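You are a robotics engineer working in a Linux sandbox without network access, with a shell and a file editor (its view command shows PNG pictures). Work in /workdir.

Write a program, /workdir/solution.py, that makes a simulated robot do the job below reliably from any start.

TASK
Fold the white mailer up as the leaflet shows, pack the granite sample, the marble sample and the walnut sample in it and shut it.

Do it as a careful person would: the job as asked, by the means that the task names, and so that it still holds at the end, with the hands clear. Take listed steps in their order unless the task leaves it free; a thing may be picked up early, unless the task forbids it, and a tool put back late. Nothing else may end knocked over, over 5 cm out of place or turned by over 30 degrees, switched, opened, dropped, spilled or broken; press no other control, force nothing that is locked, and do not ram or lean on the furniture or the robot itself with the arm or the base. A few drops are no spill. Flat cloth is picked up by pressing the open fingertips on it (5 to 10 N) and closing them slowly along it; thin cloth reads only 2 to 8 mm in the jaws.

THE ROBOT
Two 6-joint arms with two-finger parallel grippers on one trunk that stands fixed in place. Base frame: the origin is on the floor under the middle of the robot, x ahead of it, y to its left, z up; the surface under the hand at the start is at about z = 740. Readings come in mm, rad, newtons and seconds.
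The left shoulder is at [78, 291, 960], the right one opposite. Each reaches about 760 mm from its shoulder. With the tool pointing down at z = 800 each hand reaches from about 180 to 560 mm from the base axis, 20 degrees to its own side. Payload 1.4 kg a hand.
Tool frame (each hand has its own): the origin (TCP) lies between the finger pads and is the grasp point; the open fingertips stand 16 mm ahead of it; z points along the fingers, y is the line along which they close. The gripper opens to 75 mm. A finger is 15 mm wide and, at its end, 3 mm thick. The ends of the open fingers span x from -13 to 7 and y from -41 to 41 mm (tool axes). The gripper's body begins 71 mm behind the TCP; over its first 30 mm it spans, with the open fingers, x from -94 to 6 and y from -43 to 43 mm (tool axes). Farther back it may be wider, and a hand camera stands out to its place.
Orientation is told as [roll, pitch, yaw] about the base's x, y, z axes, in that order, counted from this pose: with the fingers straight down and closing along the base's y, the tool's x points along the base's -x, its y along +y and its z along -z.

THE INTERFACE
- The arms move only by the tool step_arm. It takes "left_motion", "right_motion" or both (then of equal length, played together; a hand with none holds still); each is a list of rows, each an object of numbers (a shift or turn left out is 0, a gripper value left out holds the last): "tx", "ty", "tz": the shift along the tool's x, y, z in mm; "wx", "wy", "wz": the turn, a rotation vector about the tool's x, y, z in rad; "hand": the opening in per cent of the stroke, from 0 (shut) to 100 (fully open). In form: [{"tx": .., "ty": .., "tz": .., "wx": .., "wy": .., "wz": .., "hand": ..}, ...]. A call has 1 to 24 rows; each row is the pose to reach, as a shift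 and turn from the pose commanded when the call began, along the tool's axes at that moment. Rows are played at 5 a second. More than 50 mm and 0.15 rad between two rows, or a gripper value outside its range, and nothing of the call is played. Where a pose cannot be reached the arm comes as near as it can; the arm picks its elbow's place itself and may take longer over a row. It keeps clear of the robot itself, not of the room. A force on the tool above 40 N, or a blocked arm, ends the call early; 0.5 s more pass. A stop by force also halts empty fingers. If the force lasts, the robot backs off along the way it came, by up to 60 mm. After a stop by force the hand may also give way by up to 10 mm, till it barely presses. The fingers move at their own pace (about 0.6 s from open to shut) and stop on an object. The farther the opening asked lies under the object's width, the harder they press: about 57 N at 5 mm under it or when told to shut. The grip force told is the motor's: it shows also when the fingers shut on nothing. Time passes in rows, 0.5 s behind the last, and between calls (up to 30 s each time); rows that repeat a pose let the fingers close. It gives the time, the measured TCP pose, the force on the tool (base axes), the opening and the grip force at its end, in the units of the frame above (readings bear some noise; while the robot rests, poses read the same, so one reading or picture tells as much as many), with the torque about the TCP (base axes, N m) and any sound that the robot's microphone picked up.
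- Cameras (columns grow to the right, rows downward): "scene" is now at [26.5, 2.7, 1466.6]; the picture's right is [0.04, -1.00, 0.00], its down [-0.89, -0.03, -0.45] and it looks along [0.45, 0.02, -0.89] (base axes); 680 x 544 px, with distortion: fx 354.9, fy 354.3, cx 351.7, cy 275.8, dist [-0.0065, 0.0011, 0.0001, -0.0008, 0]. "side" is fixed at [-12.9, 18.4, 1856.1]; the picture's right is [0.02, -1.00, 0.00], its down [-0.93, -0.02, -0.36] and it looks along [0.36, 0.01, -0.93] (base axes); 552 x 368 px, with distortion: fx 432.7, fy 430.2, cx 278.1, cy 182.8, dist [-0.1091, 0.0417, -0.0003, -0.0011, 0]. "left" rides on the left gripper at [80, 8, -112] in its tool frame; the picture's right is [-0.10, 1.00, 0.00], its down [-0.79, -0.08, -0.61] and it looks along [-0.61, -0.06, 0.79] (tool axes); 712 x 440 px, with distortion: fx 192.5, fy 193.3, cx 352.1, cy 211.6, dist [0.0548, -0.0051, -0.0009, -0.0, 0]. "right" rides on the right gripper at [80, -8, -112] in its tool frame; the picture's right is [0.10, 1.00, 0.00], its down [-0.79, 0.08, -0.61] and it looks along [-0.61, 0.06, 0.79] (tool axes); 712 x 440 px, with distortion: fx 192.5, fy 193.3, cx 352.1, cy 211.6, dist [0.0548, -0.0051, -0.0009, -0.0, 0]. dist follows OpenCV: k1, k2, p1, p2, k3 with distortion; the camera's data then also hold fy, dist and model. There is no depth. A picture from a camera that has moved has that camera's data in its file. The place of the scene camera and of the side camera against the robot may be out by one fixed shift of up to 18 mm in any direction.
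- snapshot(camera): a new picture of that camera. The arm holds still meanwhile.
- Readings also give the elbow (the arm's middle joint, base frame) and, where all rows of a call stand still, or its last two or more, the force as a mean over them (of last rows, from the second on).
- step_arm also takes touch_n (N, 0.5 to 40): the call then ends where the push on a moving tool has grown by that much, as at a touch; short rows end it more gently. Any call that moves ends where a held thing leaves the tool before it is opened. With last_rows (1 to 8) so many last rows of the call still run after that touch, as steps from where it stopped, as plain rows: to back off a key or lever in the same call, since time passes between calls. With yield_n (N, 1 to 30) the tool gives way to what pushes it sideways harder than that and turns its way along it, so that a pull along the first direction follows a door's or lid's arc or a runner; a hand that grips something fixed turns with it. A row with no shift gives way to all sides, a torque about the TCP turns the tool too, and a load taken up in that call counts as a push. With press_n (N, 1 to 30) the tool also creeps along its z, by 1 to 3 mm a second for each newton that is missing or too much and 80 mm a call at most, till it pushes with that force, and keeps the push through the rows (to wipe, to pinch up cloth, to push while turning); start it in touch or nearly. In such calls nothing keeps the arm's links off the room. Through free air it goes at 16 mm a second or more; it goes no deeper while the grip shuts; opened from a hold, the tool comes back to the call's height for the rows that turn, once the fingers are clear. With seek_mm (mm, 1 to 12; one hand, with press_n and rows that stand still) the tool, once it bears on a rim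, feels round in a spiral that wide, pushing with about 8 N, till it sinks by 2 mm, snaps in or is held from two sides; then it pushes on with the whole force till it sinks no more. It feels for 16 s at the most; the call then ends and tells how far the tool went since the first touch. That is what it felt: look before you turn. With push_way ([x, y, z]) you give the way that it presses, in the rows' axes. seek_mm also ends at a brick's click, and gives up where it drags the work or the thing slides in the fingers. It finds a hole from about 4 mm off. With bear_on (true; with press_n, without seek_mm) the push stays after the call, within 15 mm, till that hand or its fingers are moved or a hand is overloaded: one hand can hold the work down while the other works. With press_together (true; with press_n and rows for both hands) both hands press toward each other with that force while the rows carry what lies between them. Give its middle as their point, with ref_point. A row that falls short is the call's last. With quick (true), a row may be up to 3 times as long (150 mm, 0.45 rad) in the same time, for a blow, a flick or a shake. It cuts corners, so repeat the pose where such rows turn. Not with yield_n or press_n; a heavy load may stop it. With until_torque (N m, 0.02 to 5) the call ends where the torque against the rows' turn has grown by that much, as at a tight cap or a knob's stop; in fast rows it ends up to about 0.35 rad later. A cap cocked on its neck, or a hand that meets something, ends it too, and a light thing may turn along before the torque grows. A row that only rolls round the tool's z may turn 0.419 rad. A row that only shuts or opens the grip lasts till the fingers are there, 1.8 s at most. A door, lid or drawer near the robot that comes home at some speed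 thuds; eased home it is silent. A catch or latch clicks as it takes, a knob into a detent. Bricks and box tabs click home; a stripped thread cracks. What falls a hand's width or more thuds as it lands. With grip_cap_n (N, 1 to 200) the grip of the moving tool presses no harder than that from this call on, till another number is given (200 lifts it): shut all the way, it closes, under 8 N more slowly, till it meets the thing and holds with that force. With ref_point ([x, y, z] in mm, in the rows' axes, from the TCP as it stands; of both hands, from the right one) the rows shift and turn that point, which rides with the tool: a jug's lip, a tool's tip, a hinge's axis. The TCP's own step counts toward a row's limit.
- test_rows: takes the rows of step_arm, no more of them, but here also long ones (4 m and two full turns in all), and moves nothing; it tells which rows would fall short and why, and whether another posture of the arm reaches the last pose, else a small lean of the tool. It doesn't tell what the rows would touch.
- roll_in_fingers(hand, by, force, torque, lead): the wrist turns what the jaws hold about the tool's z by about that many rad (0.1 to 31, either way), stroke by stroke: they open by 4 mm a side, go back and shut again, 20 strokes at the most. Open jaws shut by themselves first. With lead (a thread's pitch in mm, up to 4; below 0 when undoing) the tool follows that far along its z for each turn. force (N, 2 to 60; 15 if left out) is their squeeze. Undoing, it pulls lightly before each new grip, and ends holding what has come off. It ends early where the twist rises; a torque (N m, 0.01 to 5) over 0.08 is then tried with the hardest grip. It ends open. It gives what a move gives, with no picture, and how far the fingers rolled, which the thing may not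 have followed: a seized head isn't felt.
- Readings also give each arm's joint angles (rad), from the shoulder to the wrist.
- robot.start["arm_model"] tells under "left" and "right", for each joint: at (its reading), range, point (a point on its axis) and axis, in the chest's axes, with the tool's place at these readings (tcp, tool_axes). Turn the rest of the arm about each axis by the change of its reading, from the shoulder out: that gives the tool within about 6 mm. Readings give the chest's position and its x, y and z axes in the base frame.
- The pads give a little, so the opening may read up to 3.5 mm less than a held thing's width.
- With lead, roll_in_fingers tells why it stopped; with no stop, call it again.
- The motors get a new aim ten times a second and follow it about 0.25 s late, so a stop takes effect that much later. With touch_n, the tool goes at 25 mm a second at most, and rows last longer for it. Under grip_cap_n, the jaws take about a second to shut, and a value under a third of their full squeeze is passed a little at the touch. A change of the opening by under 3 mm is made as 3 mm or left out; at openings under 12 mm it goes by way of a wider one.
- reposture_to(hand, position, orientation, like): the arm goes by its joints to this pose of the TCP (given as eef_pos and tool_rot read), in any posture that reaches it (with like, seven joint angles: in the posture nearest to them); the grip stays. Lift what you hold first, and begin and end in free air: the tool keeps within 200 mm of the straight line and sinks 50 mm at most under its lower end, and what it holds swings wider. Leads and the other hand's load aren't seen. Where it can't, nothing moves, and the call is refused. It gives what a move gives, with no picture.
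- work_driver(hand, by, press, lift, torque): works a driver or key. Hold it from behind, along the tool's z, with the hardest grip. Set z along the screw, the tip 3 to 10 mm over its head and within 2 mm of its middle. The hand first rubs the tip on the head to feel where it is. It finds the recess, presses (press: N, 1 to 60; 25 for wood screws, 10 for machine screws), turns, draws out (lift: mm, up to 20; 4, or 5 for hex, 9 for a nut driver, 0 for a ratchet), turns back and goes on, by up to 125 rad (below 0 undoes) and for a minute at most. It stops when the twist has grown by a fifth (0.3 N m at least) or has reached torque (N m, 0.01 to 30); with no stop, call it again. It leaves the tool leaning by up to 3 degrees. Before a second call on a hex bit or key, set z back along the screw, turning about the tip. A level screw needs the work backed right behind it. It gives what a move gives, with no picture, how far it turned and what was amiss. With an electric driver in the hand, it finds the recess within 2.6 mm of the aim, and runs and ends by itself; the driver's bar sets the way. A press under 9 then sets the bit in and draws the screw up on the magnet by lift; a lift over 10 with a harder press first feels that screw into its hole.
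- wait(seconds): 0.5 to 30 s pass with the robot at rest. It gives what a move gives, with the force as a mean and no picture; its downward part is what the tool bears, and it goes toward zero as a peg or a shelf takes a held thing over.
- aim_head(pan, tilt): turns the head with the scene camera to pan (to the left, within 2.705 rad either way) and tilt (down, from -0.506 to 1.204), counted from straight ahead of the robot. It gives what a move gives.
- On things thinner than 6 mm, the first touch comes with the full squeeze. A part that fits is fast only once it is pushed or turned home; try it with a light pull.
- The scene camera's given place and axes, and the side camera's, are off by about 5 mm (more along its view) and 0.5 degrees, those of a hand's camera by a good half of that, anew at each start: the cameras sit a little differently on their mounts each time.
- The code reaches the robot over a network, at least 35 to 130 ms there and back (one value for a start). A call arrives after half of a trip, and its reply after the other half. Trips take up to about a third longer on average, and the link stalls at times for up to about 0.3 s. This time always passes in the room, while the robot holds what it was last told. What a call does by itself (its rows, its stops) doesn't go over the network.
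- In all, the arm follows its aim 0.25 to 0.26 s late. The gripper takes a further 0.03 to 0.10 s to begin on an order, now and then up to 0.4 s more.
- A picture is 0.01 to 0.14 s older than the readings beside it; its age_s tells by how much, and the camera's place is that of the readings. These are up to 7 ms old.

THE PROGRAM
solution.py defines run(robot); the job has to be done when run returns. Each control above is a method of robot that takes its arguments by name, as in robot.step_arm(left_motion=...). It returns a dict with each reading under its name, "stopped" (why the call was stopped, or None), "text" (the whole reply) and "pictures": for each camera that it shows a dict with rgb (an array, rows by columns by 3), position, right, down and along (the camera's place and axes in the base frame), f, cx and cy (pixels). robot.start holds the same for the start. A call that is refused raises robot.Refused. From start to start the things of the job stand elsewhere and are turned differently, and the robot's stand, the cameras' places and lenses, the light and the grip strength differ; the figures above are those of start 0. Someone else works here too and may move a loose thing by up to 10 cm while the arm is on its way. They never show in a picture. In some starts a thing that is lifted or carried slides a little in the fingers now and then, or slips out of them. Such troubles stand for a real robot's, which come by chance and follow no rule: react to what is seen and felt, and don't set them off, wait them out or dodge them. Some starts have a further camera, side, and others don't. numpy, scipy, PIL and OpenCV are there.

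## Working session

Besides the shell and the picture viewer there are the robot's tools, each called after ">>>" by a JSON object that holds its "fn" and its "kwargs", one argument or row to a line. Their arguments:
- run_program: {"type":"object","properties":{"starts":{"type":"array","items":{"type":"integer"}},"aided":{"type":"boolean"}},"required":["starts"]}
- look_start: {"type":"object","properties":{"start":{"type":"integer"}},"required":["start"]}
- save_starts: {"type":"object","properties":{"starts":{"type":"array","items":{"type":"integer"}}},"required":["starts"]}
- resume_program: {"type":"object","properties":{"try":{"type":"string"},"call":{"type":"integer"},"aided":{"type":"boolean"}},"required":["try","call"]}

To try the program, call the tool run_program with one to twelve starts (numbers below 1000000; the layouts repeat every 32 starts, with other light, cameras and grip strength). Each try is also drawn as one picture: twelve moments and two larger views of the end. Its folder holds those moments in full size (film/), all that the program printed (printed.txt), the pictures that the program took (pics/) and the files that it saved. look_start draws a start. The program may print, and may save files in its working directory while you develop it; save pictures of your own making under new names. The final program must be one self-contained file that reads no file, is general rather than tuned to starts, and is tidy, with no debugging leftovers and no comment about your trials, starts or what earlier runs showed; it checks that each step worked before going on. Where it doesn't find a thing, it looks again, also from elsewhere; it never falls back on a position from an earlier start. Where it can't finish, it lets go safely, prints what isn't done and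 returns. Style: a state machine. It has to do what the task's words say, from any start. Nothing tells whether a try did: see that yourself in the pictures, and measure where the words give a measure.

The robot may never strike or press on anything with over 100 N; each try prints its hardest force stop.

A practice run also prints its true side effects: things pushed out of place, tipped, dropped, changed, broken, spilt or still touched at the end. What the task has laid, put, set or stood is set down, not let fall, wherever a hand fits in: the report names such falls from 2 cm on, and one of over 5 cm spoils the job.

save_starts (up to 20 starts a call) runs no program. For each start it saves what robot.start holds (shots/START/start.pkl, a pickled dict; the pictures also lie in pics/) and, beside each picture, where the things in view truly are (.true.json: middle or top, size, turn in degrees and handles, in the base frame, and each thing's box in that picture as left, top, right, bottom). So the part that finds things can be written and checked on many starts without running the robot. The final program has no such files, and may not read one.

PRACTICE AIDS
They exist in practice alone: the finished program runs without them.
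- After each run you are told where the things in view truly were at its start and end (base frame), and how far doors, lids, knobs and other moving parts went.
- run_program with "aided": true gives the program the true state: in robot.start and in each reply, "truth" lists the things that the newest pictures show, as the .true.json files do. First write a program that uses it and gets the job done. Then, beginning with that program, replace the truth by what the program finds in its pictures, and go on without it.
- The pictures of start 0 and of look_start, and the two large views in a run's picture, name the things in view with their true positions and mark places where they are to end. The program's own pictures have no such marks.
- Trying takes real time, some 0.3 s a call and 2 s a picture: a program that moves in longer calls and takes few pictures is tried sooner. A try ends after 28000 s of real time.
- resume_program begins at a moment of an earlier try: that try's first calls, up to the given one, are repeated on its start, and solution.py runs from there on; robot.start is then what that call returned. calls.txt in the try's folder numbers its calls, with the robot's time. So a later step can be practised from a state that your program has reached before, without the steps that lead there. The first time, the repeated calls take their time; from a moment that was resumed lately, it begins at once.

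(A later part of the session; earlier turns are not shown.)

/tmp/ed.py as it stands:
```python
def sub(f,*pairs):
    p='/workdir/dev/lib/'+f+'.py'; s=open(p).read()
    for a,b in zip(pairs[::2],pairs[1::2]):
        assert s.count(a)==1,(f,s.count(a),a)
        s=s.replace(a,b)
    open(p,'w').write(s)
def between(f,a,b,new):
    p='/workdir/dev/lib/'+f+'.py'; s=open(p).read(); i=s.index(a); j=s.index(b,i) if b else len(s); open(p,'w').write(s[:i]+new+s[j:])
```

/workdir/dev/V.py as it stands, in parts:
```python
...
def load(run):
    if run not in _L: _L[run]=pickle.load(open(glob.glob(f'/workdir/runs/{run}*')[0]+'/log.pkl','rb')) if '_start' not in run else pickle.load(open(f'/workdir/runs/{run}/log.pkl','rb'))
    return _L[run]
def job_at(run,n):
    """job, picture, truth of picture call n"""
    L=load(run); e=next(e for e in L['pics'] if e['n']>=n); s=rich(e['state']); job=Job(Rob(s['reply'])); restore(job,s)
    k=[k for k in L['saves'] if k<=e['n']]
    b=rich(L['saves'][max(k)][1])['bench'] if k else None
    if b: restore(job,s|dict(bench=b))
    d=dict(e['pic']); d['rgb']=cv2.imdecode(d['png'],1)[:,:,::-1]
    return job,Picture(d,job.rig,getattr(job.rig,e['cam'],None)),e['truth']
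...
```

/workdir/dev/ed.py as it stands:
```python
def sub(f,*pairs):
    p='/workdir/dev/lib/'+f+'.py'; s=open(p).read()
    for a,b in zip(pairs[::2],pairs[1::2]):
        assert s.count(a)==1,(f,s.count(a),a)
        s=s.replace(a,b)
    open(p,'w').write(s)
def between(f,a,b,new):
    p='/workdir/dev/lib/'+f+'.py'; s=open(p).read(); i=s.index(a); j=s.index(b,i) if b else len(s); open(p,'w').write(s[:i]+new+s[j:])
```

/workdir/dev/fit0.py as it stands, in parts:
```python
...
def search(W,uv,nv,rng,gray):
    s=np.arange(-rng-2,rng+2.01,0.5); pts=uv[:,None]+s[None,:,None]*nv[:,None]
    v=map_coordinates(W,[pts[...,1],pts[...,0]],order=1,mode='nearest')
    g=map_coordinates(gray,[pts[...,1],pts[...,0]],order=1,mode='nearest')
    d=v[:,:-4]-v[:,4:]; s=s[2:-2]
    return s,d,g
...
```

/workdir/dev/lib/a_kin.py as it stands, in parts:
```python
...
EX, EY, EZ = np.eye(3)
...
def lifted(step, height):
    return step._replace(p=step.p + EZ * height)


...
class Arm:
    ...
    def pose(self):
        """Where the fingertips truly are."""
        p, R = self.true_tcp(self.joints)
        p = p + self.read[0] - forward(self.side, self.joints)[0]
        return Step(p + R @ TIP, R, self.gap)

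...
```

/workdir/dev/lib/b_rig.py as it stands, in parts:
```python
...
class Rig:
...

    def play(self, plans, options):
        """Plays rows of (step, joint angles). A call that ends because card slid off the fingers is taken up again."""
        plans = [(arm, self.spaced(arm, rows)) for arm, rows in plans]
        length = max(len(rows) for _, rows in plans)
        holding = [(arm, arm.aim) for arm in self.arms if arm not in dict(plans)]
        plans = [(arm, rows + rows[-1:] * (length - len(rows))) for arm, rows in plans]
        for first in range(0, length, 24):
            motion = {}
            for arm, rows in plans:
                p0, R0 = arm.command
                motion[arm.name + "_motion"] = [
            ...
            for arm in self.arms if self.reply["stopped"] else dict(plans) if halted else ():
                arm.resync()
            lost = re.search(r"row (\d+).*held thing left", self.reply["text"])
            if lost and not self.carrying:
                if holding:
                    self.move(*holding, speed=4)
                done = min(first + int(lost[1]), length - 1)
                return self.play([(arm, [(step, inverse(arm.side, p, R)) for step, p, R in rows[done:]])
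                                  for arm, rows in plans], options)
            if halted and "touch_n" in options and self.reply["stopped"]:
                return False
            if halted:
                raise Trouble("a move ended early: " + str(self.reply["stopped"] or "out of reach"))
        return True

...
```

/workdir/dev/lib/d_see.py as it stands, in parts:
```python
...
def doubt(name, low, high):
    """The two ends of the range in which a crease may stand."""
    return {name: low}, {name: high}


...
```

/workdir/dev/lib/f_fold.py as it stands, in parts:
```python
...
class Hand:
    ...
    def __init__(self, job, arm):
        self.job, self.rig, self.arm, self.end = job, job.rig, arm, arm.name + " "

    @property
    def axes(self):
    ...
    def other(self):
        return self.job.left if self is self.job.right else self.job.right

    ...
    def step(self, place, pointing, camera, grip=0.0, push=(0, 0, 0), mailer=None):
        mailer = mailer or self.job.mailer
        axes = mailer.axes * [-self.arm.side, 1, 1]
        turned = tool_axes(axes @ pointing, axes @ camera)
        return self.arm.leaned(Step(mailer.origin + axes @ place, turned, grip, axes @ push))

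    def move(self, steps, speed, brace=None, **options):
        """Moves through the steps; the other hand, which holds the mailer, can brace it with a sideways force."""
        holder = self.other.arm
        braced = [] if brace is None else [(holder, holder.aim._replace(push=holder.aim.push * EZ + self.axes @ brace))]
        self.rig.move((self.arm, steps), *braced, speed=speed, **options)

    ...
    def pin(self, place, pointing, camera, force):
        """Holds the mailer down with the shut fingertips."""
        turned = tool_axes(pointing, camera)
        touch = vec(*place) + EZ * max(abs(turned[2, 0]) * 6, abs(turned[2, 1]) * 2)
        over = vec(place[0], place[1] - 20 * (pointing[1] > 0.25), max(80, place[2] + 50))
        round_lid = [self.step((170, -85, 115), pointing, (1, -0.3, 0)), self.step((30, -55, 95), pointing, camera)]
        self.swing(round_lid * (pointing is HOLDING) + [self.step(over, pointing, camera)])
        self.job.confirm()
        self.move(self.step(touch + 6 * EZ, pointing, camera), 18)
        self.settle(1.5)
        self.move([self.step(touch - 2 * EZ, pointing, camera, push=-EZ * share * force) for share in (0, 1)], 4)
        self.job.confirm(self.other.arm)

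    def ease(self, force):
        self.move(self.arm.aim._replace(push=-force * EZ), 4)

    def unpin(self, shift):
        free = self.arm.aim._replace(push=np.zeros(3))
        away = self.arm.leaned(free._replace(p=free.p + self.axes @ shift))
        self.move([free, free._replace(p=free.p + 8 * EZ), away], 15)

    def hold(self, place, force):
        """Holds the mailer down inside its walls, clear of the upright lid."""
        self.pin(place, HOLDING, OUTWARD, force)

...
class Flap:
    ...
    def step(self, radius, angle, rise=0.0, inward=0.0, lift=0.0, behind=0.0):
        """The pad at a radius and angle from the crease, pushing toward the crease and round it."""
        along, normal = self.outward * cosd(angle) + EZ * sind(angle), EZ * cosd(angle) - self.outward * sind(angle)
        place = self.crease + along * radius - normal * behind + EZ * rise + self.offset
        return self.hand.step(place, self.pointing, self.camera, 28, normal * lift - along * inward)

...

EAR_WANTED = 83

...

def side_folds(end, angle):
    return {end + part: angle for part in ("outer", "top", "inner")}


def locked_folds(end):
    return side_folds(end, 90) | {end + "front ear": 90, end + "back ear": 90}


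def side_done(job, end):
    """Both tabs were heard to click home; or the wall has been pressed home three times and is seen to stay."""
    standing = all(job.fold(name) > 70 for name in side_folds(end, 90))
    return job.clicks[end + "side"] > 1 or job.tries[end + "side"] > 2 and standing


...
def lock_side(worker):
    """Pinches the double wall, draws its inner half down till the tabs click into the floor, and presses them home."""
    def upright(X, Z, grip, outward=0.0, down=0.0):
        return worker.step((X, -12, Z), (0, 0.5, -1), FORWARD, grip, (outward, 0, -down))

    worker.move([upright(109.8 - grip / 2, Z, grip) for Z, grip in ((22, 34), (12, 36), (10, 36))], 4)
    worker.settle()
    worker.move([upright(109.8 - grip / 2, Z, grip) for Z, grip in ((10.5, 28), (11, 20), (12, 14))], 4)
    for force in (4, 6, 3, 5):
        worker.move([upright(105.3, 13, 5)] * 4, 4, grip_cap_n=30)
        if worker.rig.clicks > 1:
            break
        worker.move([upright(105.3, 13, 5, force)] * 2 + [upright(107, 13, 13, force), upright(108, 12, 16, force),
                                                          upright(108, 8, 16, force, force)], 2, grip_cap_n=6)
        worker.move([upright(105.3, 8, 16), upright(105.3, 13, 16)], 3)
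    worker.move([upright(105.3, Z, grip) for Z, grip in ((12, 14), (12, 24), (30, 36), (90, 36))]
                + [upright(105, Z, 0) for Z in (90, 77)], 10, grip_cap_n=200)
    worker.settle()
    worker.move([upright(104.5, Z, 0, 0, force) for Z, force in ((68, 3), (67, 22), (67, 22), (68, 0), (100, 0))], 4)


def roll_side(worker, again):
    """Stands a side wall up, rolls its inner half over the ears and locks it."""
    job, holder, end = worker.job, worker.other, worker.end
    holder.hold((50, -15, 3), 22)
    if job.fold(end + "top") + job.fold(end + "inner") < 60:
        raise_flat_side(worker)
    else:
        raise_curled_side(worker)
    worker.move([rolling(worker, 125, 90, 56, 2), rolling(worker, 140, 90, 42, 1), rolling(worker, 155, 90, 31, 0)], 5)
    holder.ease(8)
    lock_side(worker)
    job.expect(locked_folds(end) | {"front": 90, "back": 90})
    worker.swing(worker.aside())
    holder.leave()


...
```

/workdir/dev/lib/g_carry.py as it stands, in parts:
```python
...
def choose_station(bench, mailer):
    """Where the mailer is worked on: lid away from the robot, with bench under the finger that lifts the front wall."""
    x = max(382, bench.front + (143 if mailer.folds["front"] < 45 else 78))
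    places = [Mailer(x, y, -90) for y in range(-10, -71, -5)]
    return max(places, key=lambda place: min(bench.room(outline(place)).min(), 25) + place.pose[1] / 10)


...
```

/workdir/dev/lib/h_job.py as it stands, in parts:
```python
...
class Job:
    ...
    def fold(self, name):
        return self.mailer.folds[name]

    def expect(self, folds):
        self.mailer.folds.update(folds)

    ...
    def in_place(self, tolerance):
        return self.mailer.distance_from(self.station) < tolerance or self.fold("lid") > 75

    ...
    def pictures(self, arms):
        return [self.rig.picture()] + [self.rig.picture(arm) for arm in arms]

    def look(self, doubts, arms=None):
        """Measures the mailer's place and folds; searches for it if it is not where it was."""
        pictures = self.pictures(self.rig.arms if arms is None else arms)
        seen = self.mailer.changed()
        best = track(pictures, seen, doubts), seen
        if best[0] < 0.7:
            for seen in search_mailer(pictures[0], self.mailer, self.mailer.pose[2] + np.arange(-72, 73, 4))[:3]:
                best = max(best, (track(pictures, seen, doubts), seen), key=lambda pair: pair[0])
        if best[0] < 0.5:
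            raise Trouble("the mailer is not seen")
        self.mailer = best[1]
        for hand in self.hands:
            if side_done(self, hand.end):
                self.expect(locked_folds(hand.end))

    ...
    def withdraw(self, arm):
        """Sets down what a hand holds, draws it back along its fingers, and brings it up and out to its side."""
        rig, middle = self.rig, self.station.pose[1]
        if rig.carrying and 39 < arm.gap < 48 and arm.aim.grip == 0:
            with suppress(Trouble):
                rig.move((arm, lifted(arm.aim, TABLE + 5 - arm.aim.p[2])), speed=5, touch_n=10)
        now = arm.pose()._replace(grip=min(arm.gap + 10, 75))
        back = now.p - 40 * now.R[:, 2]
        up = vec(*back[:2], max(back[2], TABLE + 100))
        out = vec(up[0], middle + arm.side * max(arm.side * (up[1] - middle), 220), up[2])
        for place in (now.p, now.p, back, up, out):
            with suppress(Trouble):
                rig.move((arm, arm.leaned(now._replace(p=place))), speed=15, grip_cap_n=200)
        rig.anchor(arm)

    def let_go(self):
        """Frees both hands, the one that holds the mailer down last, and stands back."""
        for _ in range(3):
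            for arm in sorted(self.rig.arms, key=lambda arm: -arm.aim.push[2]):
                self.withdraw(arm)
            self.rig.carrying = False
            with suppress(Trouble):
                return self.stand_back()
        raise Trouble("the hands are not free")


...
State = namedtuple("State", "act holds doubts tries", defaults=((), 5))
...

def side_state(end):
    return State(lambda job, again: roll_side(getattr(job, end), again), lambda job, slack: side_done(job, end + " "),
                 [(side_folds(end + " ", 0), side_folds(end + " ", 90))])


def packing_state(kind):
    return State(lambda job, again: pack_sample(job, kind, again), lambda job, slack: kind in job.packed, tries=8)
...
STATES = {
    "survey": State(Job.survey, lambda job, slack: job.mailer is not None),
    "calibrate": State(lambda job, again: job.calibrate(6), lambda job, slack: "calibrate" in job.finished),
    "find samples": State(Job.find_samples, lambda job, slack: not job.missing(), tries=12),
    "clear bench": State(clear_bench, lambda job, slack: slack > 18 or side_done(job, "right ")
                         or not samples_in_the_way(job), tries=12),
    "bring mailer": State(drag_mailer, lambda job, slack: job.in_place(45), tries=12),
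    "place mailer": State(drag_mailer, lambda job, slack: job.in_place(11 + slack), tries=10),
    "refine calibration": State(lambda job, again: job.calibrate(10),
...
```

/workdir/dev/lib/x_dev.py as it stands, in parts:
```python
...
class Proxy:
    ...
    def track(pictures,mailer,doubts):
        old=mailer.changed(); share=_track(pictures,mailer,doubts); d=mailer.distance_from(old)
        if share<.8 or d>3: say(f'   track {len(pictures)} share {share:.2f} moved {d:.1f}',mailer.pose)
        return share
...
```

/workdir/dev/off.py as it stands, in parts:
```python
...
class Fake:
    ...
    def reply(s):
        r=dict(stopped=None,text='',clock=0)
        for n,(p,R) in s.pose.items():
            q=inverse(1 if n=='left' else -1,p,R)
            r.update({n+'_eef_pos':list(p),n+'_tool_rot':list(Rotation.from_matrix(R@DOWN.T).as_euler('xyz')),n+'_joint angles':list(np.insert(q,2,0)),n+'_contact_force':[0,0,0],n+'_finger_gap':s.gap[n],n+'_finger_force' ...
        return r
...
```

>>> {"fn": "resume_program", "kwargs": {
  "try": "064_start9",
  "call": 337,
  "aided": true
}}

```text
start 9: the program ran to its end; ended at 898 s after 162 calls; force stops 0; side effects: none; picture: runs/066_start9/film.png
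truly, at the start (base frame, mm): white mailer middle [471.0, -16.0, 741.0], turned -133.0 degrees; granite sample middle [417.0, 221.0, 749.0], turned 30.0 degrees; white mailer inside top [474.0, -19.0, 743.0], turned -133.0 degrees; marble sample middle [554.0, 263.0, 749.0], turned -104.0 degrees; walnut sample middle [708.0, -349.0, 749.0], turned 85.0 degrees; white mailer right front ear middle [314.0, -51.0, 741.0], turned to -0.0 degrees (shut 90.0, open 0.0); white mailer right outer wall middle [376.0, -119.0, 741.0], turned to 0.0 degrees (shut 90.0, open 0.0); white mailer right wall top middle [353.0, -145.0, 741.0], turned to 0.0 degrees (shut 90.0, open 0.0); white mailer right inner wall middle [330.0, -170.0, 741.0], turned to 0.0 degrees (shut 90.0, open 0.0); white mailer right back ear middle [449.0, -175.0, 741.0], turned to 0.0 degrees (shut 90.0, open 0.0); white mailer front wall middle [403.0, 47.0, 741.0], turned to 0.0 degrees (shut 90.0, open 0.0); white mailer back wall middle [540.0, -79.0, 741.0], turned to -0.0 degrees (shut 90.0, open 0.0); white mailer right lid wing middle [526.0, -230.0, 741.0], turned to 0.0 degrees (shut 90.0, open 0.0); white mailer left front ear middle [493.0, 144.0, 741.0], turned to -0.0 degrees (shut 90.0, open 0.0); white mailer lid middle [607.0, -141.0, 741.0], turned to -0.0 degrees (shut 90.0, open 0.0); white mailer left outer wall middle [566.0, 87.0, 741.0], turned to 0.0 degrees (shut 90.0, open 0.0)
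truly, at the end (base frame, mm): white mailer middle [386.0, -19.0, 741.0], turned -90.0 degrees; granite sample middle [418.0, 346.0, 749.0], turned 50.0 degrees; white mailer inside top [390.0, -19.0, 743.0], turned -90.0 degrees; marble sample middle [554.0, 263.0, 749.0], turned -104.0 degrees; walnut sample middle [491.0, -407.0, 749.0], turned 77.0 degrees; white mailer right inner wall middle [384.0, -228.0, 742.0], turned to 0.1 degrees (shut 90.0, open 0.0); white mailer right wall top middle [385.0, -194.0, 742.0], turned to 0.0 degrees (shut 90.0, open 0.0); white mailer right lid wing middle [454.0, -140.0, 865.0], turned to -4.0 degrees (shut 90.0, open 0.0); white mailer right front ear middle [352.0, -122.0, 771.0], turned to 93.5 degrees (shut 90.0, open 0.0); white mailer left wall top middle [387.0, 86.0, 805.0], turned to 81.1 degrees (shut 90.0, open 0.0); white mailer right outer wall middle [385.0, -159.0, 742.0], turned to 0.1 degrees (shut 90.0, open 0.0); white mailer left lid wing middle [454.0, 101.0, 865.0], turned to 0.9 degrees (shut 90.0, open 0.0); white mailer left front ear middle [353.0, 86.0, 771.0], turned to 89.6 degrees (shut 90.0, open 0.0); white mailer left outer wall middle [387.0, 89.0, 773.0], turned to 89.6 degrees (shut 90.0, open 0.0); white mailer left inner wall middle [387.0, 82.0, 775.0], turned to 98.1 degrees (shut 90.0, open 0.0); white mailer right back ear middle [420.0, -123.0, 773.0], turned to 92.6 degrees (shut 90.0, open 0.0)
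truly, parts that move: white mailer right front ear turns from 90 (shut) to 0 (open) degrees: -0 at the start, -73.1 to 158.6 on the way, 93.5 at the end; white mailer right outer wall turns from 90 (shut) to 0 (open) degrees: 0 at the start, 0 to 0.1 on the way, 0.1 at the end; white mailer right wall top turns from 90 (shut) to 0 (open) degrees: 0 at the start, -0.1 to 0 on the way, 0 at the end; white mailer right inner wall turns from 90 (shut) to 0 (open) degrees: 0 at the start, 0 to 0.1 on the way, 0.1 at the end; white mailer right back ear turns from 90 (shut) to 0 (open) degrees: 0 at the start, -50.3 to 157 on the way, 92.6 at the end; white mailer front wall turns from 90 (shut) to 0 (open) degrees: 0 at the start, 0 to 159.4 on the way, 91 at the end; white mailer back wall turns from 90 (shut) to 0 (open) degrees: -0 at the start, -0 to 153.7 on the way, 88 at the end; white mailer right lid wing turns from 90 (shut) to 0 (open) degrees: 0 at the start, -31.6 to 64 on the way, -4 at the end
end place mailer {'clear bench': 2, 'bring mailer': 3, 'place mailer': 1}
```

```bash
cd /workdir/dev; cut -c1-200 ../runs/066_start9/log.txt | head -20
```

```text
[337] >>> left ears  t=0 real=465
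[357]       wait:2174 [ 67.9 -41.5  16.4] [ 2  1 -1] g0 lfe=159 front=80 back=92 rfe=-41 lbe=-25 rbe=-25 lid=1 [382.0, -16.0, -90.0]
[366]       wait:2174 [65.9 43.1 20.7] [ 0 -1  2] g0 lbe=158 front=80 back=81 lfe=94 lw=0 rfe=-41 lid=1 rbe=-25 [382.0, -16.0, -90.0]
[374]    = [388.7 -15.8 -89.6]/[382. -15. -90.] front=79/80 back=81/81 lfe=96/94 lbe=95/94 rfe=-39/-41 rbe=-25/-25 rw=27/27 
[374] >>> right ears  t=631 real=543
[393]       wait:2174 [ 67.8 -41.3  16.8] [ 0  2 -1] g0 rfe=159 front=81 lfe=94 lbe=94 back=81 rbe=-25 [382.0, -15.0, -90.0]
[402]       wait:2174 [66.3 43.6 20.2] [ 1 -2  2] g0 rbe=157 front=81 lfe=94 back=80 rfe=94 lbe=94 lid=1 [382.0, -15.0, -90.0]
[410]    = [390.2 -15.  -89.7]/[383. -16. -90.] front=80/81 back=78/80 lid=4/1 lfe=96/94 lbe=95/94 rfe=98/94 rbe=97/93 rw=26/27 
[410] >>> square walls  t=716 real=634
[433]    = [390.7 -15.1 -89.6]/[383. -16. -90.] front=91/81 back=92/80 lfe=98/94 lbe=97/94 rfe=98/94 rbe=98/93 rw=29/27 
[433] >>> left side  t=770 real=680
[465]    ! step_arm ['heard: click, click', 'stopped in row 5 (left hand): the held thing left the tool; the commanded pose is now the measured one']
[480]    track 3 share 0.89 moved 6.6 [393.3 -18.6 -90.7]
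[480]    = [393.3 -18.6 -90.7]/[385. -19. -91.] front=90/92 back=90/92 lbe=90/94 lt=90/81 li=90/98 rfe=98/94 rbe=98/93 rw=27/27 
[480] >>> flatten wing  t=859 real=767
[499]    = [393.6 -19.8 -90.7]/[386. -19. -90.] front=90/91 back=89/90 lt=90/81 li=90/98 rfe=98/94 rbe=99/93 rw=-6/-4 
[499] END STOP
[499] STOPPED at place mailer t=898 real=801
```

```bash
cd /workdir/dev; grep -n "def distance_from" -A6 lib/c_box.py; sed -n 76,100p off.py | cut -c1-260; for p in "362 -10 -90" "410 -10 -90" "390 20 -90" "390 -95 -90" "385 -15 -97" "385 -15 -83" "425 -30 -90"; do echo "== $p"; python3 off.py $p | grep -v "rows" | cut -c1-150 | grep -v ": links=[0-9]*$"; done
```

```text
119:    def distance_from(self, other):
120-        """The farthest that a corner of the floor lies from where the other mailer has it."""
121-        return max(np.linalg.norm(self.at(X, Y, 0) - other.at(X, Y, 0)) for X in (-108, 108) for Y in (-61, 61))
_scoop=Flap.scoop
Flap.scoop=lambda *a:_scoop(*a) or True
def fake_job(x,y,yaw,clear=False,st=0):
    f=Fake(clear,st); job=f.job=Job(f); job.mailer=Mailer(x,y,yaw); job.station=Mailer(x,y,-90)
    job.confirm=lambda *a:None; job.clicks=Counter(); job.rig.picture=lambda a=None:None
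    def look(doubts,arms=None):
        for lo,hi in doubts: job.expect({k:20 if 'top' in k else 12 for k in lo})
    job.look=look; return f,job
FOLDS=['front wall','lift lid','back wall','left ears','right ears','square walls','left side','flatten wing','right side','tuck flap','left wing','right wing','shut lid']
def run_folds(x,y,yaw,clear=False):
    f,job=fake_job(x,y,yaw,clear); job.packed={k:vec(x,4,3) for k,x in zip(SAMPLES,SLOTS)}; job.stand_wide(); job.stand_back(); out={'start':f.report()}
    for name in FOLDS:
        try: STATES[name].act(job,0); out[name]=f.report()
        except Trouble as t:
            import traceback; out[name]='FAIL '+str(t)+str([l.split(',')[1] for l in traceback.format_exc().split('\n') if 'f_fold' in l])
            for a in job.rig.arms: a.resync()
            job.stand_back(); f.report()
    return f,out
if __name__=='__main__' and 'off.py' in sys.argv[0]:
    f,out=run_folds(*map(float,sys.argv[1:4]),len(sys.argv)>4)
    for k,v in out.items():
        if v: print(k,':',v)
    print('rows',f.rows,'calls',f.calls)
    if f.clear:
        L=f.job.mailer.local(np.vstack(f.low))
== 362 -10 -90
== 410 -10 -90
== 390 20 -90
== 390 -95 -90
tuck flap : FAIL the right hand can't reach [ 436. -263.  936.][' line 487', ' line 41']
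== 385 -15 -97
== 385 -15 -83
== 425 -30 -90
```

```bash
cd /workdir/dev; for p in "382 -70 -90" "382 -82 -90" "385 -70 -97" "385 -70 -83" "408 -70 -90" "356 -70 -90" "356 -10 -90" "365 -10 -98" "365 -10 -82"; do echo "== $p"; python3 off.py $p | grep -v "rows" | cut -c1-150 | grep -v ": links=[0-9]*$"; done; cat > /tmp/a.py <<'E'
exec(open('/workdir/dev/V.py').read())
import os
for r in sorted(glob.glob('/workdir/runs/0[56][45]_start*')):
    if os.path.exists(r+'/log.pkl'):
        L=pickle.load(open(r+'/log.pkl','rb')); print(os.path.basename(r),[tuple(s['station'][1][:2]) for n,(name,s) in L['saves'].items() if name in('front wall','left ears')][::1][:2],end='; ')
E
python3 /tmp/a.py
```

```text
== 382 -70 -90
== 382 -82 -90
tuck flap : FAIL the right hand can't reach [ 428. -250.  936.][' line 487', ' line 41']
== 385 -70 -97
== 385 -70 -83
right ears : FAIL the right hand can't reach [ 388. -199.  756.][' line 324', ' line 304', ' line 284', ' line 38']
tuck flap : FAIL the right hand can't reach [ 452. -231.  936.][' line 487', ' line 41']
== 408 -70 -90
== 356 -70 -90
tuck flap : r joint5=4
== 356 -10 -90
== 365 -10 -98
== 365 -10 -82
054_start0 []; 055_start0 [(382.0, -10.0), (382.0, -10.0)]; 055_start1 [(440.5, -10.0), (440.5, -10.0)]; 055_start13 [(382.0, -10.0), (382.0, -10.0)]; 055_start15 [(382.0, -25.0), (382.0, -25.0)]; 055_start20 [(435.5, -10.0), (435.5, -10.0)]; 055_start21 []; 055_start6 [(400.5, -10.0), (382.0, -10.0)]; 055_start9 [(440.5, -45.0), (440.5, -45.0)]; 064_start10 [(382.0, -10.0), (382.0, -10.0)]; 064_start12 [(395.5, -10.0), (382.0, -10.0)]; 064_start13 [(382.0, -10.0), (382.0, -10.0)]; 064_start14 [(382.0, -45.0), (382.0, -45.0)]; 064_start2 [(382.0, -10.0), (382.0, -10.0)]; 064_start21 [(382.0, -10.0), (382.0, -10.0)]; 064_start5 [(382.0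, -10.0), (382.0, -10.0)]; 064_start9 [(440.5, -45.0), (382.0, -10.0)]; 065_start9 []; 
```

```bash
cd /workdir/dev; sed -n 76,246p lib/d_see.py
```

```text
def card_depth(frames, eye, points):
    """For each panel and point: how far along the way from the eye to that point the panel lies (1 at the point)."""
    turns, shifts = frames
    eyes = np.einsum("kij,ki->kj", turns, eye - shifts)
    rays = (points - eye) @ turns
    depth = (1.5 - eyes[:, 2:]) / np.where(np.abs(rays[..., 2]) < 1e-6, 1e-6, rays[..., 2])
    met = panel_at(eyes[:, None] + depth[..., None] * rays) == np.arange(len(NAMES))[:, None]
    return np.where(met & (depth > 0), depth, np.inf)


class Edges:
    """The mailer's edges that a picture should show: card against the bench, or against card that lies behind it."""

    def __init__(self, picture, mailer, chosen=slice(None)):
        self.picture, self.frames = picture, mailer.frames()
        panels, cut, eye = EDGE_PANEL[chosen], EDGE_CUT[chosen], picture.place
        turns = self.frames[0][panels]
        middle = np.einsum("nij,nj->ni", turns, EDGE_PLACE[chosen]) + self.frames[1][panels]
        out, up = np.einsum("nij,nj->ni", turns, EDGE_OUT[chosen]), turns[:, :, 2]
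        along, distance = np.cross(up, out), np.linalg.norm(middle - eye, axis=1)
        ray, pixel = (middle - eye) / distance[:, None], distance / picture.focus[0]
        aside = np.cross(ray, along)
        aside *= (np.sign((aside * out).sum(1)) / (np.linalg.norm(aside, axis=1) + 1e-9))[:, None]
        facing, band = -(ray * up).sum(1), -3 * (ray * out).sum(1) / pixel

        depth = card_depth(self.frames, eye, middle)
        depth[panels, np.arange(len(panels))] = np.inf
        probe = aside * (1.5 + 1.6 * pixel)[:, None]
        inner, outer = (card_depth(self.frames, eye, middle + way * probe).min(0) for way in (-1, 1))
        clear = (np.minimum(depth.min(0), outer + 0.02) > 1 - 1.5 / distance) & picture.shows(middle)
        ridge = cut & (band > 0.5) & (np.isfinite(outer) | (np.abs(facing) < 0.2))
        step = ~ridge & np.isfinite(inner) & (np.abs(facing) > 0.2) & (outer > 1 + 12 / distance)
        rim = np.where(cut[:, None], up * np.sign(facing)[:, None], aside) * 1.5

        keep = clear & (step | ridge)
        self.panels, self.ridge, self.band = panels[keep], ridge[keep], band[keep]
        self.on_bench, self.shaded = ~np.isfinite(outer[keep]), np.abs(up[keep, 2]) < 0.8
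        self.points = (middle + rim * step[:, None])[keep]
        self.pixels, self.normals, self.gains = picture.across(self.points, aside[keep], along[keep])

    def responses(self, reach):
        """Offsets (pixels) across the edges, and how much like its edge the picture looks at each."""
        offsets = np.arange(-reach, reach + 0.01, 0.5)
        pixels = self.pixels[:, None] + offsets[:, None] * self.normals[:, None]
        apart = (self.normals * np.where(self.ridge, self.band / 2 + 1.4, 1.2)[:, None])[:, None]
        picture, ways = self.picture, pixels + apart * vec(-1, 0, 1)[:, None, None, None]
        inner, middle, outer = picture.look_up(picture.bright, ways)
        whiter = np.subtract(*picture.look_up(picture.white, ways[::2])) * self.on_bench[:, None]
        contrast = np.abs(inner - outer)
        step = np.maximum(whiter, 0.6 * contrast * (self.shaded | ~self.on_bench)[:, None])
        return offsets, np.where(self.ridge[:, None], (inner + outer) / 2 - middle - 0.3 * contrast, step)

    def measure(self, reach):
        """How far (pixels) each edge lies from where it should, and whether it was found."""
        offsets, found = self.responses(reach + 0.5)
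        peaks = (found[:, 1:-1] >= found[:, :-2]) & (found[:, 1:-1] > found[:, 2:])
        worth = np.minimum(found, 0.22 + 0.15 * found)[:, 1:-1] * peaks * np.exp(-0.4 * (offsets[1:-1] / reach) ** 2)
        best, rows = worth.argmax(1) + 1, np.arange(len(found))
        before, top, after = (found[rows, best + k] for k in (-1, 0, 1))
        finer = 0.25 * (before - after) / np.minimum(before - 2 * top + after, -1e-6)
        return offsets[best] + np.clip(finer, -0.5, 0.5), (worth.max(1, initial=0) > 0) & (top > 0.06)

    def slopes(self, mailer, folds):
        """Pixels gained across each edge for the mailer's pose and folds, and for the camera's place and turn."""
        turns, shifts = self.frames
        columns = [self.gains[:, 0], self.gains[:, 1],
                   np.radians(np.cross(self.points - mailer.origin, self.gains)[:, 2])]
        for k in map(NAMES.index, folds):
            lever = np.cross(self.points - turns[k] @ CREASES[k] - shifts[k], self.gains)
            columns.append(np.radians(lever @ turns[k] @ CREASE_AXES[k]) * RIDES_ON[self.panels, k])
        camera = np.hstack([self.gains, np.cross(self.points - self.picture.place, self.gains)])
        return np.array(columns).T, -camera


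def fit(pictures, mailer, folds, spread, camera_spread, reaches, chosen=slice(None)):
    """Moves the mailer, the named folds and the cameras till the edges lie on those in the pictures.

    The spreads tell how far each may be off. Gives the fit's information matrix."""
    size = 3 + len(folds)
    prior = np.diag(np.concatenate([spread, np.ravel(camera_spread)]) ** -2.0)
    moved = np.zeros(len(prior))
    for reach in reaches:
        rows, offsets = [], []
        for n, picture in enumerate(pictures):
            edges = Edges(picture, mailer, chosen)
            offset, found = edges.measure(reach)
            row = np.zeros((len(found), len(prior)))
            row[:, :size], row[:, size + 6 * n:size + 6 * n + 6] = edges.slopes(mailer, folds)
            rows.append(row[found])
            offsets.append(offset[found])
        rows, offsets, change = np.vstack(rows), np.concatenate(offsets), np.zeros(len(prior))
        for k in range(6):
            width = max(0.6, reach / (2 + k))
            weights = 1 / (1 + ((offsets - rows @ change) / width) ** 2) ** 2 / max(1, width) ** 2
            information = rows.T @ (rows * weights[:, None]) + prior
            change = np.linalg.solve(information, rows.T @ (weights * offsets) - prior @ moved)
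        moved += change
        mailer.pose += change[:3]
        for name, degrees in zip(folds, change[3:size]):
            mailer.folds[name] += degrees
        for picture, own in zip(pictures, change[size:].reshape(-1, 6)):
            picture.place, picture.axes = picture.place + own[:3], rot(own[3:]) @ picture.axes
    return information


def support(pictures, mailer, chosen=slice(None), reach=1.5):
    """How many of the mailer's edge points are found where they should be, and how many should be seen."""
    found = [Edges(picture, mailer, chosen).measure(reach)[1] for picture in pictures]
    return sum(hits.sum() for hits in found), sum(len(hits) for hits in found)


def table_grid(xs, ys, z=TABLE):
    return np.stack([*np.meshgrid(xs, ys, indexing="ij"), np.full((len(xs), len(ys)), z)], -1)


def search_mailer(picture, mailer, yaws):
    """Mailers, folded like this one, that best match the white shape in a picture from the head; the best first."""
    xs, ys, half = np.arange(-150, 1100, 5.0), np.arange(-750, 750, 5.0), 76
    grid = table_grid(xs, ys)
    white = picture.from_above(cv2.GaussianBlur(picture.white, (0, 0), 0.7), grid)
    seen = picture.shows(grid).astype(np.float32)
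    slopes = [cv2.Sobel(white, cv2.CV_32F, *order, scale=0.25) for order in ((0, 1), (1, 0))]
    scale = cv2.erode(seen, np.ones((3, 3))) / (np.hypot(*slopes) + 0.12)
    slopes, matches = [slope * scale for slope in slopes], []
    around = np.arange(-half, half + 1) * 5.0
    for yaw in yaws:
        tried = Mailer(*mailer.pose[:2], yaw, mailer.folds)
        patch = table_grid(around + tried.pose[0], around + tried.pose[1]).reshape(-1, 3)
        shape = np.isfinite(card_depth(tried.frames(), picture.place, patch).min(0)).reshape(2 * half + 1, -1)
        shape = cv2.GaussianBlur(shape.astype(np.float32), (0, 0), 0.9)
        score = sum(cv2.matchTemplate(slope, cv2.Sobel(shape, cv2.CV_32F, *order), cv2.TM_CCORR)
                    for slope, order in zip(slopes, ((0, 1), (1, 0))))
        i, j = np.unravel_index(score.argmax(), score.shape)
        matches.append((score[i, j], Mailer(xs[i + half], ys[j + half], yaw, mailer.folds)))
    return [match for _, match in sorted(matches, key=lambda pair: -pair[0])]


def edges_of(names):
    """Which edge points ride on any of these panels."""
    return RIDES_ON[EDGE_PANEL][:, [NAMES.index(name) for name in names]].any(1)


def likeness(pictures, mailer):
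    """Grows with each stretch of edge that is seen where it should be, and shrinks with each that is not."""
    total = 0.0
    for picture in pictures:
        edges = Edges(picture, mailer)
        crowd = np.maximum(1 - cdist(edges.pixels, edges.pixels, "sqeuclidean") / 12, 0).sum(1)
        total += (np.clip((edges.responses(1.0)[1].max(1) - 0.07) / 0.1, -0.7, 1) / crowd).sum()
    return total


def doubt(name, low, high):
    """The two ends of the range in which a crease may stand."""
    return {name: low}, {name: high}


def scan(pictures, mailer, low, high):
    """The folds between low and high that suit the pictures best."""
    sweep = 0.0
    for name in low:
        k = NAMES.index(name)
        radii = np.linalg.norm(np.cross(EDGE_PLACE[edges_of([name])] - CREASES[k], CREASE_AXES[k]), axis=1)
        sweep += radii.max() * math.radians(abs(high[name] - low[name]))
    tries = [{name: low[name] + (high[name] - low[name]) * t for name in low}
             for t in np.linspace(0, 1, int(sweep / 3.2) + 2)]
    return max(tries, key=lambda folds: likeness(pictures, mailer.changed(folds))
               - max(abs(folds[name] - mailer.folds[name]) for name in folds) / 30)
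```

```bash
cd /workdir/dev; cat > /tmp/e.py <<'E'
exec(open('/workdir/dev/ed.py').read())
sub('d_see','''    """The folds between low and high that suit the pictures best."""''','''    """The folds between low and high that suit the pictures best, unless the present ones suit them better."""''',
'''             for t in np.linspace(0, 1, int(sweep / 3.2) + 2)]
''','''             for t in np.linspace(0, 1, int(sweep / 3.2) + 2)] + [{name: mailer.folds[name] for name in low}]
''')
sub('b_rig','''    def play(self, plans, options):
        """Plays rows of (step, joint angles). A call that ends because card slid off the fingers is taken up again."""
''','''    def play(self, plans, options, resumes=3):
        """Plays rows of (step, joint angles), going on after card has slid off a finger or jolted the resting hand."""
''',
'''            lost = re.search(r"row (\\d+).*held thing left", self.reply["text"])
            if lost and not self.carrying:
''','''            harmless = ["held thing left"] + [arm.name + r" hand\\): the force" for arm, aim in holding if aim.push.any()]
            lost = re.search(r"row (\\d+).*(" + "|".join(harmless) + ")", self.reply["text"])
            if lost and resumes and not self.carrying:
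''',
'''for arm, rows in plans], options)
            if halted and''','''for arm, rows in plans], options, resumes - 1)
            if halted and''')
sub('f_fold','''        self.job, self.rig, self.arm, self.end = job, job.rig, arm, arm.name + " "
''','''        self.job, self.rig, self.arm, self.end = job, job.rig, arm, arm.name + " "
        self.pinned = None
''',
'''        self.move([self.step(touch - 2 * EZ, pointing, camera, push=-EZ * share * force) for share in (0, 1)], 4)
''','''        self.pinned = self.step(touch - 2 * EZ, pointing, camera)
        self.move([self.pinned, self.pinned._replace(push=-force * EZ)], 4)
''',
'''    def ease(self, force):
        self.move(self.arm.aim._replace(push=-force * EZ), 4)
''','''    def press(self, force):
        self.move(self.pinned._replace(push=-force * EZ), 4)

    def hover(self):
        """Lifts the holding fingertips just clear, where they still keep the mailer from rising."""
        self.move([self.pinned, lifted(self.pinned, 6)], 4)
''',
'''        self.move([free, free._replace(p=free.p + 8 * EZ), away], 15)
''','''        self.pinned = None
        self.move([free, lifted(free, 8), away], 15)
''',
'EAR_WANTED = 83','EAR_WANTED = 90',
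'''        if worker.rig.clicks > 1:
            break
''','''        if worker.rig.clicks > 1:
            break
        worker.other.press(10)
''',
'    holder.ease(8)\n','    holder.hover()\n',
'''def side_folds(end, angle):
    return {end + part: angle for part in ("outer", "top", "inner")}
''','''def side_folds(end, *angles):
    return dict(zip((end + "outer", end + "top", end + "inner"), angles))
''',
'return side_folds(end, 90) |','return side_folds(end, 90, 90, 90) |',
'for name in side_folds(end, 90))','for name in locked_folds(end))',
'''    job, holder, end = worker.job, worker.other, worker.end
    holder.hold((50''','''    job, holder, end = worker.job, worker.other, worker.end
    job.finished.discard("square walls")
    holder.hold((50''')
sub('h_job','''        pictures = self.pictures(self.rig.arms if arms is None else arms)
''','''        pictures = self.pictures(self.rig.arms if arms is None else arms)
        locked = {name for hand in self.hands if self.clicks[hand.end + "side"] > 1 for name in locked_folds(hand.end)}
        doubts = [(low, high) for low, high in doubts if locked.isdisjoint(low)]
        self.expect(dict.fromkeys(locked, 90))
''',
'''        now = arm.pose()._replace(grip=min(arm.gap + 10, 75))
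''','''        now = arm.pose()._replace(grip=min(arm.gap + (10 if rig.carrying or arm.gap < 3 else 40), 75))
''',
'''            for arm in sorted(self.rig.arms, key=lambda arm: -arm.aim.push[2]):
                self.withdraw(arm)
''','''            for hand in sorted(self.hands, key=lambda hand: hand.pinned is not None):
                if hand.other.pinned:
                    with suppress(Trouble):
                        hand.other.press(10)
                self.withdraw(hand.arm)
                hand.pinned = None
''',
'''def side_state(end):
    return State(lambda job, again: roll_side(getattr(job, end), again), lambda job, slack: side_done(job, end + " "),
                 [(side_folds(end + " ", 0), side_folds(end + " ", 90))])
''','''def side_state(end):
    shapes = ((0, 0, 0), (90, 90, 90)), ((0, 0, 0), (12, 115, 48)), ((45, 40, 10), (45, 80, 70))
    doubts = [(side_folds(end + " ", *low), side_folds(end + " ", *high)) for low, high in shapes]
    return State(lambda job, again: roll_side(getattr(job, end), again), lambda job, slack: side_done(job, end + " "),
                 doubts + [doubt(name, 0, 100) for name in side_folds(end + " ", 0, 0, 0)])
''',
'job.in_place(11 + slack)','job.in_place((11 if job.fold("front") < 45 else 20) + slack)')
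sub('g_carry','for y in range(-10, -71, -5)]','for y in range(-10, -61, -5)]')
E
python3 /tmp/e.py && grep -n "def lifted" -A3 lib/a_kin.py && python3 off.py 382 -10 -90 | tail -3 && cat > /tmp/a.py <<'E'
exec(open('/workdir/dev/V.py').read())
J=[job_at('064_start9',n) for n in (503,504,505)]; m=J[0][0].mailer; t=time.time()
print(track([j[1] for j in J],m,STATES['left side'].doubts),{k:round(v) for k,v in m.folds.items() if 'left' in k or k in('back','front')},time.time()-t)
E
python3 /tmp/a.py
```

```text
67:def lifted(step, height):
68-    return step._replace(p=step.p + EZ * height)
69-
70-
left side : links=16
right side : links=16
rows 2713 calls 273
0.9047029702970297 {'front': 89, 'back': 85, 'left front ear': 91, 'left back ear': 85, 'left wing': -1, 'left outer': 5, 'left top': 77, 'left inner': 32} 10.459962606430054
```

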